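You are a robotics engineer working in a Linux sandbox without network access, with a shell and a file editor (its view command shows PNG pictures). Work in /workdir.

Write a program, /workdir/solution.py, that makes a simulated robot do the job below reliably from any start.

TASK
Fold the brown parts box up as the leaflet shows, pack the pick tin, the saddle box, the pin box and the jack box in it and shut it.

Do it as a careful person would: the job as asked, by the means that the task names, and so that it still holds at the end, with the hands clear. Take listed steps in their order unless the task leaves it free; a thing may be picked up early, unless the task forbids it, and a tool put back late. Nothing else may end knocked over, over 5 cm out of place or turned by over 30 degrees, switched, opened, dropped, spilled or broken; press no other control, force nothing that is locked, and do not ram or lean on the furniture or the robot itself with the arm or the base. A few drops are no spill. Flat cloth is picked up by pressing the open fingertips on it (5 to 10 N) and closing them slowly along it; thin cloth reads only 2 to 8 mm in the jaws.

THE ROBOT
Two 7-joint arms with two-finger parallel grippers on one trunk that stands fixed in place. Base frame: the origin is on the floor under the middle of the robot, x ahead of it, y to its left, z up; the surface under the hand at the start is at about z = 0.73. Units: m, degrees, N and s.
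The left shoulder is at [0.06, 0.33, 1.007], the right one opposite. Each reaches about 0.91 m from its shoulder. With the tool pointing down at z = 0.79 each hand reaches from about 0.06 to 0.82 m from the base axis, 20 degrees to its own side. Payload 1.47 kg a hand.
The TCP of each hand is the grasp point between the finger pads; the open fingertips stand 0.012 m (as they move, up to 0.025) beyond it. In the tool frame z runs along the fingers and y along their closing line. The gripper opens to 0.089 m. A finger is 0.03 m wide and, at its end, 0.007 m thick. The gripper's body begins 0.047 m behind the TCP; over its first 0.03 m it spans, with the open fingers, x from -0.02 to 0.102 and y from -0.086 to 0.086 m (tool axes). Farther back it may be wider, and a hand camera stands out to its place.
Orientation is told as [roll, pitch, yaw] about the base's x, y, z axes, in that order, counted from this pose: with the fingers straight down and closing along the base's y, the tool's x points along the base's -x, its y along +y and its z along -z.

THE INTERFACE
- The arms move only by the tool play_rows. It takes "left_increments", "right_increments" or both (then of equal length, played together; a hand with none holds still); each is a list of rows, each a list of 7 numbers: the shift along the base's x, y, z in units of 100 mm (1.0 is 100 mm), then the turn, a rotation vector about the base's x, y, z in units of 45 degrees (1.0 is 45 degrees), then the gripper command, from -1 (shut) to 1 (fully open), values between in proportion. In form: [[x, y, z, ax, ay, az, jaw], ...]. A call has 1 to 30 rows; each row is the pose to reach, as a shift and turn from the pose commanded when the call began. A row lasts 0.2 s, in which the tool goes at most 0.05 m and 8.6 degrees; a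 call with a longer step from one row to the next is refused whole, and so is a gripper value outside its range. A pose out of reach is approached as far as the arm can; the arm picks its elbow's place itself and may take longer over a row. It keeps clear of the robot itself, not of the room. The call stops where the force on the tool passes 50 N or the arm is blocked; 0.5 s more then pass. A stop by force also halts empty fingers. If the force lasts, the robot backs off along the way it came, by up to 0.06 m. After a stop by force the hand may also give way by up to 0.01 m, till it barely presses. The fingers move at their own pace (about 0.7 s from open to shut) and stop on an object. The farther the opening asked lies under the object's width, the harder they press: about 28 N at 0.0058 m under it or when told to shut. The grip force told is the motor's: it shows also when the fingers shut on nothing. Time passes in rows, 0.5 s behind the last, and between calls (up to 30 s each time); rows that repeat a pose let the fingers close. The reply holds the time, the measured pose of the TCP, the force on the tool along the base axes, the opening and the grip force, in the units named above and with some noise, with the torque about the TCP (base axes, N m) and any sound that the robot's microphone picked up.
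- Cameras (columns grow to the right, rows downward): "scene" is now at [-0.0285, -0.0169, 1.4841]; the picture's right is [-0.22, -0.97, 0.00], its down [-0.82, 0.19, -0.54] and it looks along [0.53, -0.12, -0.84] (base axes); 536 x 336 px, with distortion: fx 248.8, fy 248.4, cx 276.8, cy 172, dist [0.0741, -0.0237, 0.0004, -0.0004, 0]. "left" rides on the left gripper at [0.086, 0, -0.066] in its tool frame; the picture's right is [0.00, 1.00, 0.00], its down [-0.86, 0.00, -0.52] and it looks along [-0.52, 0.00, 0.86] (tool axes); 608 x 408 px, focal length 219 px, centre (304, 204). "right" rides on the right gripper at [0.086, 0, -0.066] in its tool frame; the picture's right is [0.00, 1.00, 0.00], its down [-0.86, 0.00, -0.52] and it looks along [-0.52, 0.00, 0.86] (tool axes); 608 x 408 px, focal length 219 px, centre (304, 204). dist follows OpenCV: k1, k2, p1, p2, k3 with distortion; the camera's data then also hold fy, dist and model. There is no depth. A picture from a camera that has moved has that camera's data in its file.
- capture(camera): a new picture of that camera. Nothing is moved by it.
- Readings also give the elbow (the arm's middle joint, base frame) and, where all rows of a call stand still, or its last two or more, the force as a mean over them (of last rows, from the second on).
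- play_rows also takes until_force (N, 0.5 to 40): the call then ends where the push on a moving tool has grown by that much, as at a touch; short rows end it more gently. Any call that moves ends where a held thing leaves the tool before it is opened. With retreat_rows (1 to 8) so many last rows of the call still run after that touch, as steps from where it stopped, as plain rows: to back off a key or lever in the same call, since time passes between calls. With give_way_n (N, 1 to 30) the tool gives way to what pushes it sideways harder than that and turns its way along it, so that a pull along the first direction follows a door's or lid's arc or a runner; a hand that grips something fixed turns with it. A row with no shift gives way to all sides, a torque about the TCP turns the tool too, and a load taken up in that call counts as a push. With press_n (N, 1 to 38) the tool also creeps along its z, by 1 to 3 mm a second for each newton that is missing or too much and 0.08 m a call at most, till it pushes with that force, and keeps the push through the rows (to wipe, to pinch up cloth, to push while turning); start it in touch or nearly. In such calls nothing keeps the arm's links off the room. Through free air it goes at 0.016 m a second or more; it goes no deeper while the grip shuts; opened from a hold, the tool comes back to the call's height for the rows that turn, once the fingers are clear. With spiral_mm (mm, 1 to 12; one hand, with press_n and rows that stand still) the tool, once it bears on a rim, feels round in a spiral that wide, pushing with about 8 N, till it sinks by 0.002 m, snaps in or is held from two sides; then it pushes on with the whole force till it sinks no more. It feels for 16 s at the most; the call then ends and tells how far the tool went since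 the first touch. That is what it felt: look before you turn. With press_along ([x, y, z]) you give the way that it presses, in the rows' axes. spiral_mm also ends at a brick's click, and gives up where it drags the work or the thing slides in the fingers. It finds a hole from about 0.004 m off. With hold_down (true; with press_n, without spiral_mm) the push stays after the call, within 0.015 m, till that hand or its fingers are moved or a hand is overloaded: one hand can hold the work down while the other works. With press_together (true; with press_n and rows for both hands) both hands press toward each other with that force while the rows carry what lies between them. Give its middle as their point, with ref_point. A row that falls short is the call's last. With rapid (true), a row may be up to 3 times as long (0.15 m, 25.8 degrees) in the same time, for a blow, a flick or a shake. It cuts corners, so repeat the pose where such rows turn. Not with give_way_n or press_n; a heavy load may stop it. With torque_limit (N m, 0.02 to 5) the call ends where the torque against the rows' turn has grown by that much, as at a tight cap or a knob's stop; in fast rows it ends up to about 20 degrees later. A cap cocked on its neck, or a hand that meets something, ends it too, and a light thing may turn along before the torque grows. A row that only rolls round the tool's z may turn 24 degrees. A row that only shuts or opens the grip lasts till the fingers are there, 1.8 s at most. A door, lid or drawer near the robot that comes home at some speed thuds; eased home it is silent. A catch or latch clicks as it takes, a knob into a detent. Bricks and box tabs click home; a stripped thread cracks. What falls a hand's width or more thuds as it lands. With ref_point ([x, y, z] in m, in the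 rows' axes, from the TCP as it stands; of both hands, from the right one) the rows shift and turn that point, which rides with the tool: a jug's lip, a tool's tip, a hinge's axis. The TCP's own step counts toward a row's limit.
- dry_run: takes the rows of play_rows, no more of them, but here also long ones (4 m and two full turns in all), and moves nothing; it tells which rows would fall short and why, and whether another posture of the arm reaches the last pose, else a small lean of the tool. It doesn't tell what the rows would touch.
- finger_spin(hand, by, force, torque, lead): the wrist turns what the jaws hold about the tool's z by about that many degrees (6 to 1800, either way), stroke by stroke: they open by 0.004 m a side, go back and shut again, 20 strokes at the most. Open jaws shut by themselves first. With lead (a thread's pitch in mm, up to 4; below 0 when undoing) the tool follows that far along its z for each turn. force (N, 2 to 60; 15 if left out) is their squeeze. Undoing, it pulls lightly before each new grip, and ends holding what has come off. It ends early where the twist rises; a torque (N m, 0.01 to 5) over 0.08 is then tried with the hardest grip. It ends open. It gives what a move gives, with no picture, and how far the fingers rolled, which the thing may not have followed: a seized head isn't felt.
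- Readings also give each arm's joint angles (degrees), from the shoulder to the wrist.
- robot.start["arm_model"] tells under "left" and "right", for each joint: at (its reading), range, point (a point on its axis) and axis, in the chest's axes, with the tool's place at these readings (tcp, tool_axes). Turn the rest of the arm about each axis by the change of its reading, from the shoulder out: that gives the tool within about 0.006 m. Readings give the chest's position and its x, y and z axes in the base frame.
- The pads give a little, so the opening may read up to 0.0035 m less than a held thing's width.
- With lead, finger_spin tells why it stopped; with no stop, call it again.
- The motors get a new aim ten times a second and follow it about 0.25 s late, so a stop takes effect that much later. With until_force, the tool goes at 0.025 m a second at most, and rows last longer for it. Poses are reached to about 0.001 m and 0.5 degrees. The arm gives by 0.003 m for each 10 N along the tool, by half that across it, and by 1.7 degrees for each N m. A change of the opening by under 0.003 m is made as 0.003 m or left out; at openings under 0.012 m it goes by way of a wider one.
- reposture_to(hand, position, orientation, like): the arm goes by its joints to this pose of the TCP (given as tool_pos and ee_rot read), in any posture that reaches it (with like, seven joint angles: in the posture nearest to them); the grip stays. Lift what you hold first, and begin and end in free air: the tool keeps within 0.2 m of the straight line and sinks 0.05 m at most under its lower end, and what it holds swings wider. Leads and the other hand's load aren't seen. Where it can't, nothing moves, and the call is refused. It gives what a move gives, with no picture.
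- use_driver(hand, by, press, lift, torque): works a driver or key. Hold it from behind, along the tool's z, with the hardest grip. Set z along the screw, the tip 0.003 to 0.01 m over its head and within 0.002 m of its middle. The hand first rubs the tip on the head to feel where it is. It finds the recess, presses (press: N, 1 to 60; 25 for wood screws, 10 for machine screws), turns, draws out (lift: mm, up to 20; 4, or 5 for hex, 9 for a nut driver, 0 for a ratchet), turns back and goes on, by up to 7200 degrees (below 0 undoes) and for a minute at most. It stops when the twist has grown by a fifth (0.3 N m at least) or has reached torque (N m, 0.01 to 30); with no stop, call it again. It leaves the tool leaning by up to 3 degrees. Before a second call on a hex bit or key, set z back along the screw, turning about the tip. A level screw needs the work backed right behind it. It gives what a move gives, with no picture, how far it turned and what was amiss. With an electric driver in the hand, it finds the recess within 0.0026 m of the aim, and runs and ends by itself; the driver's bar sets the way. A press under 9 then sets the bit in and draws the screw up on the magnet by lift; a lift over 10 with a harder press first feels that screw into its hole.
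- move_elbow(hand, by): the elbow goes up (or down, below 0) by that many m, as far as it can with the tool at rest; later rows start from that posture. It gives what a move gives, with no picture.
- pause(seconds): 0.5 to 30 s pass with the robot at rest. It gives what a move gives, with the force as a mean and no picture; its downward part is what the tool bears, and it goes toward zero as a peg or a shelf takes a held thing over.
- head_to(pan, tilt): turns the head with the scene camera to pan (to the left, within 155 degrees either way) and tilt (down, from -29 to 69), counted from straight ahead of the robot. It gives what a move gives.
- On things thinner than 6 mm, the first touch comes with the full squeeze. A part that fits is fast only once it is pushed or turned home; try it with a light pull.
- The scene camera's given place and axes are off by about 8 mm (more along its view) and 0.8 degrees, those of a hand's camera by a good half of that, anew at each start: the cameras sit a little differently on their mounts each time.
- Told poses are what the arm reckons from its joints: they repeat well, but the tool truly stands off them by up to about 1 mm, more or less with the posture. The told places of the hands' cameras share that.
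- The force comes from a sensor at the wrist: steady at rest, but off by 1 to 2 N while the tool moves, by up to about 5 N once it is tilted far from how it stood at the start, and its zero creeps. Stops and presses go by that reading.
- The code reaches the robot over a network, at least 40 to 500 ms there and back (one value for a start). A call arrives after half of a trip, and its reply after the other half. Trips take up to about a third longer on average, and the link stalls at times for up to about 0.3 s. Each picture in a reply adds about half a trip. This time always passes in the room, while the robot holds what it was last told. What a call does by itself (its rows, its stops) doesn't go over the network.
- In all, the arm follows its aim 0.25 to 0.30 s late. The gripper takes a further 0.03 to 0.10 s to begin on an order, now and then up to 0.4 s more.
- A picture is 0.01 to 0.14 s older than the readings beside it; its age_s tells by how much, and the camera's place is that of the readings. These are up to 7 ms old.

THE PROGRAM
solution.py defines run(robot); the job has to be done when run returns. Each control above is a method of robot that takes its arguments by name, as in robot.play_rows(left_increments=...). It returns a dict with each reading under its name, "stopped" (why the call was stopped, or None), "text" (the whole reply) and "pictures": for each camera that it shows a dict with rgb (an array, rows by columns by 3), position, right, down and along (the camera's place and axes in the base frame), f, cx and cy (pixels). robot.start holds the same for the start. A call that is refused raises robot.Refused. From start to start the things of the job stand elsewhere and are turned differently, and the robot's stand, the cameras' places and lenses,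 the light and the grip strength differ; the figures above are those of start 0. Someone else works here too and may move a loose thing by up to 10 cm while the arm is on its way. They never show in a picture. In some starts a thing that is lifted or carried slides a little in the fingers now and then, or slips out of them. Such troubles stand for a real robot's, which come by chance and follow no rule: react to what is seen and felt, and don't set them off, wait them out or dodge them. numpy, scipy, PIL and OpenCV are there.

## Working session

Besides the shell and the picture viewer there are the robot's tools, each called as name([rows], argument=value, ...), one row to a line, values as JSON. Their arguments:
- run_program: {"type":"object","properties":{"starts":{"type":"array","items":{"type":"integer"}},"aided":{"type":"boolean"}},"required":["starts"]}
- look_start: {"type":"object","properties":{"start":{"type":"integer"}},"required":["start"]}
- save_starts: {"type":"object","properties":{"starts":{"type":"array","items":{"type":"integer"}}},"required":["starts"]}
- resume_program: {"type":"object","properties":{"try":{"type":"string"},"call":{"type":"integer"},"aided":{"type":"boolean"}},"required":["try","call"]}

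Start 0 reads:
time_s: 0.0
left_tool_pos: [0.4603, 0.0503, 0.9956]
left_ee_rot: [0.0, 0.0, 0.1]
left_ft_force: [0.0, 0.0, 0.0]
left_wrist_torque: [0.0, 0.0, 0.0]
left_opening: 0.0888
left_finger_force: 0.1
left_joint angles: [29.2, 2.6, 5.9, 109.1, -0.3, 68.3, -144.7]
left_elbow: [0.1149, 0.2931, 1.2971]
right_tool_pos: [0.43, -0.3163, 1.0507]
right_ee_rot: [0.0, 0.0, 0.1]
right_ft_force: [0.0, 0.0, 0.0]
right_wrist_torque: [0.0, 0.0, 0.0]
right_opening: 0.0888
right_finger_force: 0.0
right_joint angles: [-64.1, -37.9, 49.3, 122.6, 27.8, 84.9, 155.7]
right_elbow: [0.0292, -0.175, 1.2589]
chest position: [-0.0001, -0.0001, 1.0072]
chest axes: [[1.0, 0.0004, 0.0], [-0.0004, 1.0, 0.0], [0.0, 0.0, 1.0]]
head pan, tilt: [-13.0, 57.2]
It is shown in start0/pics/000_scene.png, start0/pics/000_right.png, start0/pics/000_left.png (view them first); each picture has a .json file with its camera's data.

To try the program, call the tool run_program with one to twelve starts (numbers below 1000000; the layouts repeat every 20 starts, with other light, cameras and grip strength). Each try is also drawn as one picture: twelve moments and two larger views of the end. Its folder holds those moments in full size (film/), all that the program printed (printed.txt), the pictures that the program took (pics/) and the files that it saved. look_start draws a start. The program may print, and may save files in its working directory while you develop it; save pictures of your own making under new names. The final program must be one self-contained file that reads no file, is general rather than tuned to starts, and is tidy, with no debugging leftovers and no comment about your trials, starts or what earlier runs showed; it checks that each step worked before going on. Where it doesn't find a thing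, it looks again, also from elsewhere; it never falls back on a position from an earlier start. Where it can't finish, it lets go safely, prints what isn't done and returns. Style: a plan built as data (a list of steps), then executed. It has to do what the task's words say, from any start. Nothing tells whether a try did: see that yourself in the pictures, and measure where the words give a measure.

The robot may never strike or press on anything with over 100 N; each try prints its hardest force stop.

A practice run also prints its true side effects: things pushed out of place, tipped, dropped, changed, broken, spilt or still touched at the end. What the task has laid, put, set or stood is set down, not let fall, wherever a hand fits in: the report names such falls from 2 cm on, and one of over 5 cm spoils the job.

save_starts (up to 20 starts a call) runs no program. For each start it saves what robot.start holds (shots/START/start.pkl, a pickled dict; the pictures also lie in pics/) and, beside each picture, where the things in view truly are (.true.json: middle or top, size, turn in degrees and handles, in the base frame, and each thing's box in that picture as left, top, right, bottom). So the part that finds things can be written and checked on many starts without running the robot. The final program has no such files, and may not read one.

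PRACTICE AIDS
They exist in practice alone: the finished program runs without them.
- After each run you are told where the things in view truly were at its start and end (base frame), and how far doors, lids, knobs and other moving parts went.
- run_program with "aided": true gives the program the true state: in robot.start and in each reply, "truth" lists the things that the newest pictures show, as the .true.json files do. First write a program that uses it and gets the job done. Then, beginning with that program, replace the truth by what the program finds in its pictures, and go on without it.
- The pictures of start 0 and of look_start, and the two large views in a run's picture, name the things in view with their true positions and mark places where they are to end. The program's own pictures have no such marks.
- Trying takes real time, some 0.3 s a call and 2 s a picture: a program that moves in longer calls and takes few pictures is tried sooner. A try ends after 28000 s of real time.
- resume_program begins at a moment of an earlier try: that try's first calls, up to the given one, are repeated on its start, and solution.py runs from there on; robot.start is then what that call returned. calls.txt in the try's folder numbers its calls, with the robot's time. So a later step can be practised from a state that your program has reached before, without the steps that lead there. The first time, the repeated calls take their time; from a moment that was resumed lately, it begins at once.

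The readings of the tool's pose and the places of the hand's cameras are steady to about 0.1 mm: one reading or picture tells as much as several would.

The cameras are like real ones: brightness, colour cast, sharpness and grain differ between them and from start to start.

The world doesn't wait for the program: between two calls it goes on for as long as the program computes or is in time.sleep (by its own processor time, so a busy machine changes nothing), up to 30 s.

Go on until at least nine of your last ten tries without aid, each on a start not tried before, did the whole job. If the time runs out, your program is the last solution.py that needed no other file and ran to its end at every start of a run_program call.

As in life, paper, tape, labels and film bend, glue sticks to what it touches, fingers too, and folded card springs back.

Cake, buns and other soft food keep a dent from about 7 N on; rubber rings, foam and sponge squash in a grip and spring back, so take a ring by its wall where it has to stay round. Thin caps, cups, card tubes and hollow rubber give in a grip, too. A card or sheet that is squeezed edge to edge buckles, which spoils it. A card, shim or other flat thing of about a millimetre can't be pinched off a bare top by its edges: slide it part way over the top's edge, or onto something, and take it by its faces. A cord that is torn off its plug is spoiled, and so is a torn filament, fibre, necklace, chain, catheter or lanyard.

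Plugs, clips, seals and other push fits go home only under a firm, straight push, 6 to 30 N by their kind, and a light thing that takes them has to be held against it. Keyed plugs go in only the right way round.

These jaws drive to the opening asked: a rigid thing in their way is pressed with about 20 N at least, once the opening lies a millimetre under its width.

```bash
cd /workdir; ls -laR . | head -50; for f in start0/pics/*.json; do echo $f; cat $f; echo; done; nproc; free -g; python3 -V
```

```text
.:
total 16
drwxr-xr-x  4 agent agent 4096 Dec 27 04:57 .
drwxr-xr-x 22 root  root  4096 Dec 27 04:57 ..
drwxr-xr-x  2 agent agent 4096 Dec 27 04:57 pics
drwxr-xr-x  3 agent agent 4096 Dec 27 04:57 start0

./pics:
total 8
drwxr-xr-x 2 agent agent 4096 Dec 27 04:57 .
drwxr-xr-x 4 agent agent 4096 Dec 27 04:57 ..

./start0:
total 12
drwxr-xr-x 3 agent agent 4096 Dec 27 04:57 .
drwxr-xr-x 4 agent agent 4096 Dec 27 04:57 ..
drwxr-xr-x 2 agent agent 4096 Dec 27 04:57 pics

./start0/pics:
total 1020
drwxr-xr-x 2 agent agent   4096 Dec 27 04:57 .
drwxr-xr-x 3 agent agent   4096 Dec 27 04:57 ..
-rw-r--r-- 1 agent agent    194 Jan  1  1970 000_left.json
-rw-r--r-- 1 agent agent 399800 Jan  1  1970 000_left.png
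-rw-r--r-- 1 agent agent    196 Jan  1  1970 000_right.json
-rw-r--r-- 1 agent agent 369169 Jan  1  1970 000_right.png
-rw-r--r-- 1 agent agent    279 Jan  1  1970 000_scene.json
-rw-r--r-- 1 agent agent 248191 Jan  1  1970 000_scene.png
start0/pics/000_left.json
{"position": [0.3745, 0.0487, 1.0619], "right": [-0.0029, 1.0, -0.001], "down": [0.8563, 0.003, 0.5164], "along": [0.5164, 0.0006, -0.8563], "f": 218.8, "cx": 304.0, "cy": 204.0, "age_s": 0.041}
start0/pics/000_right.json
{"position": [0.3427, -0.3165, 1.116], "right": [-0.0028, 1.0, -0.002], "down": [0.8561, 0.0035, 0.5169], "along": [0.5169, -0.0002, -0.8561], "f": 218.8, "cx": 304.0, "cy": 204.0, "age_s": 0.048}
start0/pics/000_scene.json
{"position": [-0.0285, -0.0169, 1.4841], "right": [-0.2242, -0.9746, 0.0], "down": [-0.819, 0.1884, -0.5419], "along": [0.5282, -0.1215, -0.8404], "f": 248.8, "cx": 276.8, "cy": 172.0, "fy": 248.4, "dist": [0.0741, -0.0237, 0.0004, -0.0004, 0], "model": "radial", "age_s": 0.029}
2
               total        used        free      shared  buff/cache   available
Mem:               3           0           3           0           0           3
Swap:              0           0           0
Python 3.13.15
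```

View /workdir/start0/pics/000_scene.png

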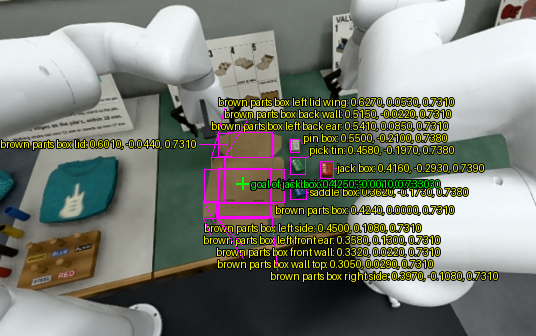

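View /workdir/start0/pics/000_left.png

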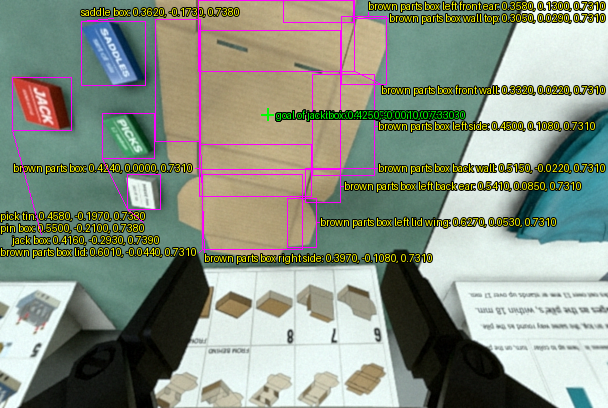

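View /workdir/start0/pics/000_right.png

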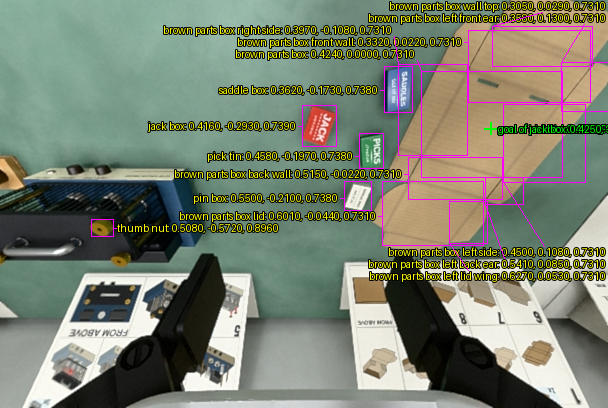

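save_starts(starts=[0,1,2,3,4,5,6,7,8,9,10,11,12,13,14,15,16,17,18,19])

```text
shots/0: start.pkl, pics/000_scene.true.json, pics/000_right.true.json, pics/000_left.true.json
shots/1: start.pkl, pics/000_scene.true.json, pics/000_right.true.json, pics/000_left.true.json
shots/2: start.pkl, pics/000_scene.true.json, pics/000_right.true.json, pics/000_left.true.json
shots/3: start.pkl, pics/000_scene.true.json, pics/000_right.true.json, pics/000_left.true.json
shots/4: start.pkl, pics/000_scene.true.json, pics/000_right.true.json, pics/000_left.true.json
shots/5: start.pkl, pics/000_scene.true.json, pics/000_right.true.json, pics/000_left.true.json
shots/6: start.pkl, pics/000_scene.true.json, pics/000_right.true.json, pics/000_left.true.json
shots/7: start.pkl, pics/000_scene.true.json, pics/000_right.true.json, pics/000_left.true.json
shots/8: start.pkl, pics/000_scene.true.json, pics/000_right.true.json, pics/000_left.true.json
shots/9: start.pkl, pics/000_scene.true.json, pics/000_right.true.json, pics/000_left.true.json
shots/10: start.pkl, pics/000_scene.true.json, pics/000_right.true.json, pics/000_left.true.json
shots/11: start.pkl, pics/000_scene.true.json, pics/000_right.true.json, pics/000_left.true.json
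shots/12: start.pkl, pics/000_scene.true.json, pics/000_right.true.json, pics/000_left.true.json
shots/13: start.pkl, pics/000_scene.true.json, pics/000_right.true.json, pics/000_left.true.json
shots/14: start.pkl, pics/000_scene.true.json, pics/000_right.true.json, pics/000_left.true.json
shots/15: start.pkl, pics/000_scene.true.json, pics/000_right.true.json, pics/000_left.true.json
shots/16: start.pkl, pics/000_scene.true.json, pics/000_right.true.json, pics/000_left.true.json
shots/17: start.pkl, pics/000_scene.true.json, pics/000_right.true.json, pics/000_left.true.json
shots/18: start.pkl, pics/000_scene.true.json, pics/000_right.true.json, pics/000_left.true.json
shots/19: start.pkl, pics/000_scene.true.json, pics/000_right.true.json, pics/000_left.true.json
```

```bash
cd /workdir; ls shots/0 shots/0/pics; cat shots/0/pics/000_scene.true.json; echo; python3 -c "
import pickle
d=pickle.load(open('shots/0/start.pkl','rb'))
for k,v in d.items():
    if k=='pictures':
        for c,p in v.items(): print(c,{a:(b if a!='rgb' else b.shape) for a,b in p.items()})
    else: print(k,':',v)
"; pip list 2>/dev/null
```

```text
shots/0:
pics
start.pkl

shots/0/pics:
000_left.json
000_left.png
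000_left.true.json
000_right.json
000_right.png
000_right.true.json
000_scene.json
000_scene.png
000_scene.true.json
{"time_s": 0.0, "things": [{"name": "brown parts box", "centre": [0.424, 0.0, 0.731], "size": [0.173, 0.138, 0.003], "yaw": -104.0, "tilt": 0, "foot_top_z": [0.73, 0.733], "box": [218, 168, 271, 203]}, {"name": "pick tin", "centre": [0.458, -0.197, 0.738], "size": [0.056, 0.038, 0.016], "yaw": 12.0, "tilt": 0, "foot_top_z": [0.73, 0.746], "box": [290, 157, 305, 174]}, {"name": "brown parts box inside", "top": [0.425, -0.001, 0.733], "size": [0.146, 0.101], "yaw": -104.0}, {"name": "saddle box", "centre": [0.362, -0.173, 0.738], "size": [0.058, 0.034, 0.017], "yaw": 10.0, "tilt": 0, "foot_top_z": [0.73, 0.747], "box": [290, 180, 306, 199]}, {"name": "pin box", "centre": [0.55, -0.21, 0.738], "size": [0.052, 0.036, 0.016], "yaw": -13.0, "tilt": 0, "foot_top_z": [0.73, 0.746], "box": [290, 139, 299, 152]}, {"name": "jack box", "centre": [0.416, -0.293, 0.739], "size": [0.054, 0.04, 0.018], "yaw": -17.0, "tilt": 0, "foot_top_z": [0.73, 0.748], "box": [320, 161, 333, 178]}, {"name": "brown parts box left side", "centre": [0.45, 0.108, 0.731], "moves": "turns", "axis": [0.97, -0.24, 0.0], "pivot": [0.444, 0.084, 0.731], "now": 0.0, "shut_open": [90.0, 0.0], "box": [204, 169, 224, 202]}, {"name": "brown parts box left back ear", "centre": [0.541, 0.085, 0.731], "handles": [[0.559, 0.071, 0.731]], "moves": "turns", "axis": [-0.24, -0.97, 0.0], "pivot": [0.514, 0.093, 0.731], "now": 0.0, "shut_open": [90.0, 0.0], "box": [211, 157, 225, 169]}, {"name": "brown parts box back wall", "centre": [0.515, -0.022, 0.731], "moves": "turns", "axis": [-0.24, -0.97, 0.0], "pivot": [0.491, -0.017, 0.731], "now": -0.0, "shut_open": [90.0, 0.0], "box": [224, 157, 271, 169]}, {"name":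 "brown parts box left front ear", "centre": [0.358, 0.13, 0.731], "handles": [[0.333, 0.126, 0.731]], "moves": "turns", "axis": [0.24, 0.97, 0.0], "pivot": [0.386, 0.124, 0.731], "now": -0.0, "shut_open": [90.0, 0.0], "box": [203, 201, 218, 218]}, {"name": "brown parts box front wall", "centre": [0.332, 0.022, 0.731], "moves": "turns", "axis": [0.24, 0.97, 0.0], "pivot": [0.356, 0.016, 0.731], "now": -0.0, "shut_open": [90.0, 0.0], "box": [216, 202, 270, 217]}, {"name": "brown parts box wall top", "centre": [0.305, 0.029, 0.731], "moves": "turns", "axis": [0.24, 0.97, 0.0], "pivot": [0.309, 0.028, 0.731], "now": -0.0, "shut_open": [90.0, 0.0], "box": [217, 216, 269, 218]}, {"name": "thumb nut", "centre": [0.508, -0.572, 0.896], "size": [0.02, 0.019, 0.013], "yaw": -90.0, "tilt": 0, "foot_top_z": [0.889, 0.902]}, {"name": "brown parts box left lid wing", "centre": [0.627, 0.053, 0.731], "handles": [[0.642, 0.065, 0.731]], "moves": "turns", "axis": [0.97, -0.24, 0.0], "pivot": [0.62, 0.036, 0.731], "now": 0.0, "shut_open": [90.0, 0.0], "box": [218, 133, 231, 156]}, {"name": "brown parts box lid", "centre": [0.601, -0.044, 0.731], "moves": "turns", "axis": [-0.24, -0.97, 0.0], "pivot": [0.538, -0.028, 0.731], "now": -0.0, "shut_open": [90.0, 0.0], "box": [227, 132, 272, 157]}, {"name": "brown parts box right side", "centre": [0.397, -0.108, 0.731], "moves": "turns", "axis": [-0.97, 0.24, 0.0], "pivot": [0.403, -0.084, 0.731], "now": 0.0, "shut_open": [90.0, 0.0], "box": [270, 169, 284, 202]}]}
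stopped : None
text : time_s: 0.0
left_tool_pos: [0.4603, 0.0503, 0.9956]
left_ee_rot: [0.0, 0.0, 0.1]
left_ft_force: [0.0, 0.0, 0.0]
left_wrist_torque: [0.0, 0.0, 0.0]
left_opening: 0.0888
left_finger_force: 0.1
left_joint angles: [29.2, 2.6, 5.9, 109.1, -0.3, 68.3, -144.7]
left_elbow: [0.1149, 0.2931, 1.2971]
right_tool_pos: [0.43, -0.3163, 1.0507]
right_ee_rot: [0.0, 0.0, 0.1]
right_ft_force: [0.0, 0.0, 0.0]
right_wrist_torque: [0.0, 0.0, 0.0]
right_opening: 0.0888
right_finger_force: 0.0
right_joint angles: [-64.1, -37.9, 49.3, 122.6, 27.8, 84.9, 155.7]
right_elbow: [0.0292, -0.175, 1.2589]
chest position: [-0.0001, -0.0001, 1.0072]
chest axes: [[1.0, 0.0004, 0.0], [-0.0004, 1.0, 0.0], [0.0, 0.0, 1.0]]
head pan, tilt: [-13.0, 57.2]
time_s : 0.0
left_tool_pos : [0.4603, 0.0503, 0.9956]
left_ee_rot : [0.0, 0.0, 0.1]
left_ft_force : [0.0, 0.0, 0.0]
left_wrist_torque : [0.0, 0.0, 0.0]
left_opening : 0.0888
left_finger_force : 0.1
left_joint angles : [29.2, 2.6, 5.9, 109.1, -0.3, 68.3, -144.7]
left_elbow : [0.1149, 0.2931, 1.2971]
right_tool_pos : [0.43, -0.3163, 1.0507]
right_ee_rot : [0.0, 0.0, 0.1]
right_ft_force : [0.0, 0.0, 0.0]
right_wrist_torque : [0.0, 0.0, 0.0]
right_opening : 0.0888
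right_finger_force : 0.0
right_joint angles : [-64.1, -37.9, 49.3, 122.6, 27.8, 84.9, 155.7]
right_elbow : [0.0292, -0.175, 1.2589]
chest position : [-0.0001, -0.0001, 1.0072]
chest axes : [[1.0, 0.0004, 0.0], [-0.0004, 1.0, 0.0], [0.0, 0.0, 1.0]]
head pan, tilt : [-13.0, 57.2]
scene {'position': array([-0.0285, -0.0169,  1.4841]), 'right': array([-0.2242, -0.9746,  0.    ]), 'down': array([-0.819 ,  0.1884, -0.5419]), 'along': array([ 0.5282, -0.1215, -0.8404]), 'f': 248.8, 'cx': 276.8, 'cy': 172.0, 'fy': 248.4, 'dist': array([ 0.0741, -0.0237,  0.0004, -0.0004,  0.    ]), 'model': 'radial', 'age_s': 0.029, 'rgb': (336, 536, 3)}
right {'position': array([ 0.3427, -0.3165,  1.116 ]), 'right': array([-0.0028,  1.    , -0.002 ]), 'down': array([0.8561, 0.0035, 0.5169]), 'along': array([ 5.169e-01, -2.000e-04, -8.561e-01]), 'f': 218.8, 'cx': 304.0, 'cy': 204.0, 'age_s': 0.048, 'rgb': (408, 608, 3)}
left {'position': array([0.3745, 0.0487, 1.0619]), 'right': array([-0.0029,  1.    , -0.001 ]), 'down': array([0.8563, 0.003 , 0.5164]), 'along': array([ 5.164e-01,  6.000e-04, -8.563e-01]), 'f': 218.8, 'cx': 304.0, 'cy': 204.0, 'age_s': 0.041, 'rgb': (408, 608, 3)}
arm_model : {'left': {'at': [29.2, 2.64, 5.86, 109.13, -0.27, 68.25, -144.75], 'range': [[-175.0, 175.0], [-116.0, 118.0], [-175.0, 175.0], [-3.0, 181.0], [-175.0, 175.0], [-95.0, 178.0], [-175.0, 175.0]], 'point': [[0.06, 0.33, 0.0], [0.06, 0.33, 0.0], [0.0718, 0.3234, 0.2927], [0.1147, 0.2933, 0.2903], [0.3985, 0.0939, 0.2353], [0.3985, 0.0939, 0.2353], [0.4606, 0.0501, 0.1383]], 'axis': [[0.0, 0.0, -1.0], [0.4879, 0.8729, 0.0], [-0.0402, 0.0225, -0.9989], [0.5744, 0.8186, -0.0047], [-0.7593, 0.5349, 0.3707], [0.5758, 0.8176, -0.0003], [0.0003, 0.0001, 1.0]], 'slides': [False, False, False, False, False, False, False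], 'tcp': [0.4605, 0.0501, -0.0115], 'tool_axes': [[-1.0, -0.0017, 0.0003], [-0.0017, 1.0, -0.0001], [-0.0003, -0.0001, -1.0]]}, 'right': {'at': [-64.14, -37.85, 49.29, 122.61, 27.81, 84.9, 155.65], 'range': [[-175.0, 175.0], [-116.0, 118.0], [-175.0, 175.0], [-3.0, 181.0], [-175.0, 175.0], [-95.0, 178.0], [-175.0, 175.0]], 'point': [[0.06, -0.33, 0.0], [0.06, -0.33, 0.0], [-0.0184, -0.1682, 0.2313], [0.0292, -0.1752, 0.2524], [0.3606, -0.2849, 0.2904], [0.3606, -0.2849, 0.2904], [0.4299, -0.3162, 0.1934]], 'axis': [[0.0, 0.0, 1.0], [0.8999, 0.4361, 0.0], [-0.2676, 0.5522, 0.7896], [0.3258, 0.8231, -0.4652], [0.9081, -0.4094, -0.0884], [0.411, 0.9116, -0.0006], [0.0002, -0.0008, -1.0]], 'slides': [False, False, False, False, False, False, False], 'tcp': [0.4299, -0.3163, 0.0436], 'tool_axes': [[-1.0, -0.0014, -0.0002], [-0.0014, 1.0, -0.0008], [0.0002, -0.0008, -1.0]]}}
```

```bash
cd /workdir; mkdir -p v; python3 -c "
import pickle,cv2,numpy as np
d=pickle.load(open('shots/0/start.pkl','rb'))
for c,p in d['pictures'].items():
    cv2.imwrite(f'v/s0_{c}.png',cv2.resize(p['rgb'][...,::-1],None,fx=2.5,fy=2.5,interpolation=cv2.INTER_CUBIC))
ims=[]
for s in range(20):
    d=pickle.load(open(f'shots/{s}/start.pkl','rb'))
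    im=d['pictures']['scene']['rgb'][...,::-1].copy()
    im=cv2.resize(im,(536,336))
    cv2.putText(im,str(s),(5,25),0,0.9,(0,0,255),2)
    ims.append(im)
cv2.imwrite('v/all_a.png',np.vstack([np.hstack(ims[i:i+3]) for i in (0,3,6,9)]))
ims.append(ims[0]*0)
cv2.imwrite('v/all_b.png',np.vstack([np.hstack(ims[i:i+3]) for i in (12,15,18)]))
"
python3 - <<'E'
import json,glob
for s in range(20):
    seen={}
    for c in ('scene','left','right'):
        for t in json.load(open(f'/workdir/shots/{s}/pics/000_{c}.true.json'))['things']:
            seen[t['name']]=t
    print('==',s)
    for n,t in seen.items():
        if 'moves' not in t: print('  ',n,t.get('centre',t.get('top')),t.get('size'),t.get('yaw'))
    print('  parts:',[n[16:] for n,t in seen.items() if 'moves' in t])
E
```

```text
== 0
   brown parts box [0.424, 0.0, 0.731] [0.173, 0.138, 0.003] -104.0
   pick tin [0.458, -0.197, 0.738] [0.056, 0.038, 0.016] 12.0
   brown parts box inside [0.425, -0.001, 0.733] [0.146, 0.101] -104.0
   saddle box [0.362, -0.173, 0.738] [0.058, 0.034, 0.017] 10.0
   pin box [0.55, -0.21, 0.738] [0.052, 0.036, 0.016] -13.0
   jack box [0.416, -0.293, 0.739] [0.054, 0.04, 0.018] -17.0
   thumb nut [0.508, -0.572, 0.896] [0.02, 0.019, 0.013] -90.0
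  parts: ['left side', 'left back ear', 'back wall', 'left front ear', 'front wall', 'wall top', 'left lid wing', 'lid', 'right side']
== 1
   brown parts box [0.481, 0.037, 0.732] [0.173, 0.138, 0.003] -60.0
   pick tin [0.571, -0.25, 0.738] [0.056, 0.038, 0.016] -93.0
   brown parts box inside [0.483, 0.038, 0.733] [0.146, 0.101] -60.0
   saddle box [0.619, -0.321, 0.738] [0.058, 0.034, 0.017] -168.0
   pin box [0.548, -0.131, 0.738] [0.052, 0.036, 0.016] 57.0
   jack box [0.715, -0.15, 0.739] [0.054, 0.04, 0.018] 170.0
   thumb nut [0.664, -0.622, 0.896] [0.02, 0.019, 0.013] -90.0
  parts: ['left side', 'left back ear', 'left front ear', 'back wall', 'front wall', 'wall top', 'left lid wing', 'inner wall']
== 2
   brown parts box [0.51, 0.143, 0.732] [0.173, 0.138, 0.003] 163.0
   pick tin [0.446, -0.224, 0.738] [0.056, 0.038, 0.016] -94.0
   brown parts box inside [0.51, 0.142, 0.733] [0.146, 0.101] 163.0
   saddle box [0.641, -0.04, 0.738] [0.058, 0.034, 0.017] -161.0
   pin box [0.634, -0.183, 0.738] [0.052, 0.036, 0.016] 136.0
   jack box [0.531, -0.339, 0.739] [0.054, 0.04, 0.018] -15.0
  parts: ['lid flap', 'right side', 'right back ear', 'left lid wing', 'back wall', 'lid', 'right front ear', 'front wall', 'wall top', 'right lid wing']
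== 3
   brown parts box [0.387, 0.218, 0.731] [0.173, 0.138, 0.003] -88.0
   pick tin [0.485, -0.063, 0.738] [0.056, 0.038, 0.016] -58.0
   brown parts box inside [0.389, 0.218, 0.733] [0.146, 0.101] -88.0
   saddle box [0.35, -0.012, 0.738] [0.058, 0.034, 0.017] 65.0
   pin box [0.524, 0.032, 0.738] [0.052, 0.036, 0.016] -9.0
   jack box [0.635, -0.019, 0.739] [0.054, 0.04, 0.018] 46.0
  parts: ['left back ear', 'left side', 'left lid wing', 'back wall', 'lid', 'left front ear', 'front wall', 'lid flap', 'right back ear', 'wall top']
== 4
   brown parts box [0.526, 0.233, 0.732] [0.173, 0.138, 0.003] -46.0
   pick tin [0.672, -0.031, 0.738] [0.056, 0.038, 0.016] 162.0
   brown parts box inside [0.527, 0.234, 0.733] [0.146, 0.101] -46.0
   saddle box [0.774, 0.04, 0.738] [0.058, 0.034, 0.017] -88.0
   pin box [0.665, 0.05, 0.738] [0.052, 0.036, 0.016] 87.0
   jack box [0.754, -0.162, 0.739] [0.054, 0.04, 0.018] 108.0
  parts: ['left side', 'left front ear', 'left back ear', 'front wall', 'wall top', 'back wall', 'inner wall', 'right side', 'left lid wing', 'right front ear']
== 5
   brown parts box [0.533, 0.09, 0.732] [0.173, 0.138, 0.003] 129.0
   pick tin [0.677, -0.078, 0.738] [0.056, 0.038, 0.016] -44.0
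   brown parts box inside [0.532, 0.089, 0.733] [0.146, 0.101] 129.0
   saddle box [0.559, -0.241, 0.738] [0.058, 0.034, 0.017] -107.0
   pin box [0.424, -0.285, 0.738] [0.052, 0.036, 0.016] 132.0
   jack box [0.527, -0.152, 0.739] [0.054, 0.04, 0.018] -133.0
   thumb nut [0.614, -0.572, 0.896] [0.02, 0.019, 0.013] -90.0
   valve [0.586, -0.648, 0.833] [0.032, 0.032, 0.088] -90.0
  parts: ['right back ear', 'right side', 'back wall', 'right lid wing', 'right front ear', 'lid', 'front wall']
== 6
   brown parts box [0.489, 0.095, 0.732] [0.173, 0.138, 0.003] -36.0
   pick tin [0.64, -0.226, 0.738] [0.056, 0.038, 0.016] 153.0
   brown parts box inside [0.49, 0.096, 0.733] [0.146, 0.101] -36.0
   saddle box [0.458, -0.271, 0.738] [0.058, 0.034, 0.017] -75.0
   pin box [0.318, -0.098, 0.738] [0.052, 0.036, 0.016] 40.0
   jack box [0.539, -0.227, 0.739] [0.054, 0.04, 0.018] 20.0
   thumb nut [0.564, -0.572, 0.896] [0.02, 0.019, 0.013] -90.0
  parts: ['front wall', 'wall top', 'inner wall', 'left front ear', 'left side', 'right front ear', 'right side', 'back wall']
== 7
   brown parts box [0.569, 0.121, 0.731] [0.173, 0.138, 0.003] -111.0
   pick tin [0.503, -0.252, 0.738] [0.056, 0.038, 0.016] -68.0
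   brown parts box inside [0.571, 0.12, 0.733] [0.146, 0.101] -111.0
   saddle box [0.741, -0.188, 0.738] [0.058, 0.034, 0.017] -144.0
   pin box [0.565, -0.158, 0.738] [0.052, 0.036, 0.016] 6.0
   jack box [0.468, -0.11, 0.739] [0.054, 0.04, 0.018] -125.0
   thumb nut [0.664, -0.572, 0.896] [0.02, 0.019, 0.013] -90.0
  parts: ['inner wall', 'wall top', 'front wall', 'right front ear', 'left front ear', 'right back ear', 'right lid wing', 'right side']
== 8
   brown parts box [0.365, 0.145, 0.732] [0.173, 0.138, 0.003] -45.0
   pick tin [0.482, -0.04, 0.738] [0.056, 0.038, 0.016] 28.0
   brown parts box inside [0.367, 0.146, 0.733] [0.146, 0.101] -45.0
   saddle box [0.579, -0.193, 0.738] [0.058, 0.034, 0.017] -82.0
   pin box [0.569, 0.005, 0.738] [0.052, 0.036, 0.016] 90.0
   jack box [0.352, -0.156, 0.739] [0.054, 0.04, 0.018] -95.0
  parts: ['back wall', 'right back ear', 'right side', 'lid', 'right lid wing', 'front wall', 'left back ear', 'left side', 'right front ear', 'wall top']
== 9
   brown parts box [0.461, 0.208, 0.732] [0.173, 0.138, 0.003] 53.0
   pick tin [0.43, -0.11, 0.738] [0.056, 0.038, 0.016] -93.0
   brown parts box inside [0.46, 0.209, 0.733] [0.146, 0.101] 53.0
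   saddle box [0.522, -0.253, 0.738] [0.058, 0.034, 0.017] -178.0
   pin box [0.74, 0.011, 0.738] [0.052, 0.036, 0.016] 177.0
   jack box [0.548, -0.08, 0.739] [0.054, 0.04, 0.018] -140.0
  parts: ['left side', 'back wall', 'front wall', 'left back ear', 'left front ear', 'wall top', 'right side', 'inner wall', 'right back ear', 'lid']
== 10
   brown parts box [0.527, 0.101, 0.732] [0.173, 0.138, 0.003] -30.0
   pick tin [0.631, -0.115, 0.738] [0.056, 0.038, 0.016] 94.0
   brown parts box inside [0.528, 0.103, 0.733] [0.146, 0.101] -30.0
   saddle box [0.694, -0.202, 0.738] [0.058, 0.034, 0.017] -174.0
   pin box [0.559, -0.152, 0.738] [0.052, 0.036, 0.016] 62.0
   jack box [0.761, -0.03, 0.739] [0.054, 0.04, 0.018] 43.0
   thumb nut [0.658, -0.572, 0.896] [0.02, 0.019, 0.013] -90.0
  parts: ['left side', 'left front ear', 'front wall', 'wall top', 'left back ear', 'inner wall', 'back wall', 'right side', 'right front ear']
== 11
   brown parts box [0.451, 0.202, 0.732] [0.173, 0.138, 0.003] -98.0
   pick tin [0.733, 0.037, 0.738] [0.056, 0.038, 0.016] 0.0
   brown parts box inside [0.453, 0.202, 0.733] [0.146, 0.101] -98.0
   saddle box [0.385, -0.054, 0.738] [0.058, 0.034, 0.017] -103.0
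   pin box [0.629, -0.057, 0.738] [0.052, 0.036, 0.016] 100.0
   jack box [0.602, -0.219, 0.739] [0.054, 0.04, 0.018] 6.0
   thumb nut [0.614, -0.472, 0.896] [0.02, 0.019, 0.013] -90.0
  parts: ['left side', 'left back ear', 'left front ear', 'front wall', 'back wall', 'wall top', 'right back ear', 'right lid wing']
== 12
   brown parts box [0.42, 0.217, 0.731] [0.173, 0.138, 0.003] -58.0
   pick tin [0.526, -0.054, 0.738] [0.056, 0.038, 0.016] 99.0
   brown parts box inside [0.422, 0.218, 0.733] [0.146, 0.101] -58.0
   saddle box [0.629, -0.169, 0.738] [0.058, 0.034, 0.017] -1.0
   pin box [0.673, -0.066, 0.738] [0.052, 0.036, 0.016] 16.0
   jack box [0.433, -0.052, 0.739] [0.054, 0.04, 0.018] 134.0
   thumb nut [0.614, -0.472, 0.896] [0.02, 0.019, 0.013] -90.0
   burnt valve [0.586, -0.606, 0.833] [0.032, 0.032, 0.088] -90.0
   valve cage [0.586, -0.56, 0.855] [0.2, 0.08, 0.127] -90.0
   valve [0.586, -0.548, 0.833] [0.032, 0.032, 0.088] -90.0
   valve amp [0.612, -0.56, 0.814] [0.25, 0.163, 0.169] -90.0
   valve holder [0.553, -0.775, 0.739] [0.06, 0.06, 0.018] -90.0
  parts: ['back wall']
== 13
   brown parts box [0.472, 0.102, 0.732] [0.173, 0.138, 0.003] -122.0
   pick tin [0.631, -0.29, 0.738] [0.056, 0.038, 0.016] -83.0
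   brown parts box inside [0.473, 0.101, 0.733] [0.146, 0.101] -122.0
   saddle box [0.606, -0.195, 0.738] [0.058, 0.034, 0.017] -114.0
   pin box [0.437, -0.137, 0.738] [0.052, 0.036, 0.016] 103.0
   jack box [0.745, -0.168, 0.739] [0.054, 0.04, 0.018] 177.0
  parts: ['front wall', 'wall top', 'left side', 'inner wall', 'left front ear', 'right side', 'back wall', 'right front ear', 'left back ear', 'right back ear']
== 14
   brown parts box [0.522, 0.193, 0.732] [0.173, 0.138, 0.003] -54.0
   pick tin [0.665, -0.071, 0.738] [0.056, 0.038, 0.016] 171.0
   brown parts box inside [0.523, 0.194, 0.733] [0.146, 0.101] -54.0
   saddle box [0.433, -0.071, 0.738] [0.058, 0.034, 0.017] 131.0
   pin box [0.636, -0.162, 0.738] [0.052, 0.036, 0.016] -171.0
   jack box [0.531, -0.032, 0.739] [0.054, 0.04, 0.018] 72.0
  parts: ['left front ear', 'front wall', 'wall top', 'left side', 'inner wall', 'right front ear', 'left back ear', 'back wall', 'right side', 'right back ear']
== 15
   brown parts box [0.505, 0.256, 0.732] [0.173, 0.138, 0.003] 100.0
   pick tin [0.461, -0.046, 0.738] [0.056, 0.038, 0.016] 50.0
   brown parts box inside [0.503, 0.256, 0.733] [0.146, 0.101] 100.0
   saddle box [0.54, -0.148, 0.738] [0.058, 0.034, 0.017] 51.0
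   pin box [0.633, -0.023, 0.738] [0.052, 0.036, 0.016] -57.0
   jack box [0.678, -0.144, 0.739] [0.054, 0.04, 0.018] 80.0
   thumb nut [0.614, -0.422, 0.896] [0.02, 0.019, 0.013] -90.0
  parts: ['back wall', 'lid', 'left back ear', 'right back ear', 'right lid wing', 'left lid wing', 'left side', 'right side']
== 16
   brown parts box [0.48, 0.164, 0.732] [0.173, 0.138, 0.003] 112.0
   pick tin [0.42, -0.188, 0.738] [0.056, 0.038, 0.016] 47.0
   brown parts box inside [0.478, 0.163, 0.733] [0.146, 0.101] 112.0
   saddle box [0.596, -0.101, 0.738] [0.058, 0.034, 0.017] -77.0
   pin box [0.539, -0.222, 0.738] [0.052, 0.036, 0.016] -3.0
   jack box [0.471, -0.107, 0.739] [0.054, 0.04, 0.018] -159.0
  parts: ['right side', 'right back ear', 'back wall', 'right lid wing', 'right front ear', 'lid', 'front wall', 'wall top', 'left side', 'left back ear']
== 17
   brown parts box [0.492, 0.289, 0.732] [0.173, 0.138, 0.003] -89.0
   pick tin [0.658, -0.037, 0.738] [0.056, 0.038, 0.016] 98.0
   brown parts box inside [0.494, 0.29, 0.733] [0.146, 0.101] -89.0
   saddle box [0.574, 0.081, 0.738] [0.058, 0.034, 0.017] 134.0
   pin box [0.552, -0.012, 0.738] [0.052, 0.036, 0.016] -99.0
   jack box [0.529, -0.111, 0.739] [0.054, 0.04, 0.018] -142.0
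  parts: ['front wall', 'wall top', 'right front ear', 'inner wall', 'right side', 'left front ear', 'left side', 'back wall', 'right back ear', 'left back ear']
== 18
   brown parts box [0.395, 0.051, 0.732] [0.173, 0.138, 0.003] -44.0
   pick tin [0.495, -0.27, 0.738] [0.056, 0.038, 0.016] 45.0
   brown parts box inside [0.396, 0.052, 0.733] [0.146, 0.101] -44.0
   saddle box [0.519, -0.178, 0.738] [0.058, 0.034, 0.017] 66.0
   pin box [0.423, -0.166, 0.738] [0.052, 0.036, 0.016] -123.0
   jack box [0.625, -0.244, 0.739] [0.054, 0.04, 0.018] 25.0
   thumb nut [0.558, -0.622, 0.896] [0.02, 0.019, 0.013] -90.0
  parts: ['right front ear', 'front wall', 'right side', 'back wall', 'wall top', 'left side', 'inner wall', 'left front ear', 'right back ear']
== 19
   brown parts box [0.453, 0.055, 0.731] [0.173, 0.138, 0.003] -105.0
   pick tin [0.38, -0.128, 0.738] [0.056, 0.038, 0.016] 163.0
   brown parts box inside [0.455, 0.054, 0.733] [0.146, 0.101] -105.0
   saddle box [0.54, -0.129, 0.738] [0.058, 0.034, 0.017] -66.0
   pin box [0.674, -0.292, 0.738] [0.052, 0.036, 0.016] -61.0
   jack box [0.598, -0.248, 0.739] [0.054, 0.04, 0.018] 13.0
   thumb nut [0.608, -0.572, 0.896] [0.02, 0.019, 0.013] -90.0
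  parts: ['left side', 'left front ear', 'front wall', 'wall top', 'left back ear', 'back wall', 'inner wall', 'right side', 'right front ear']
```

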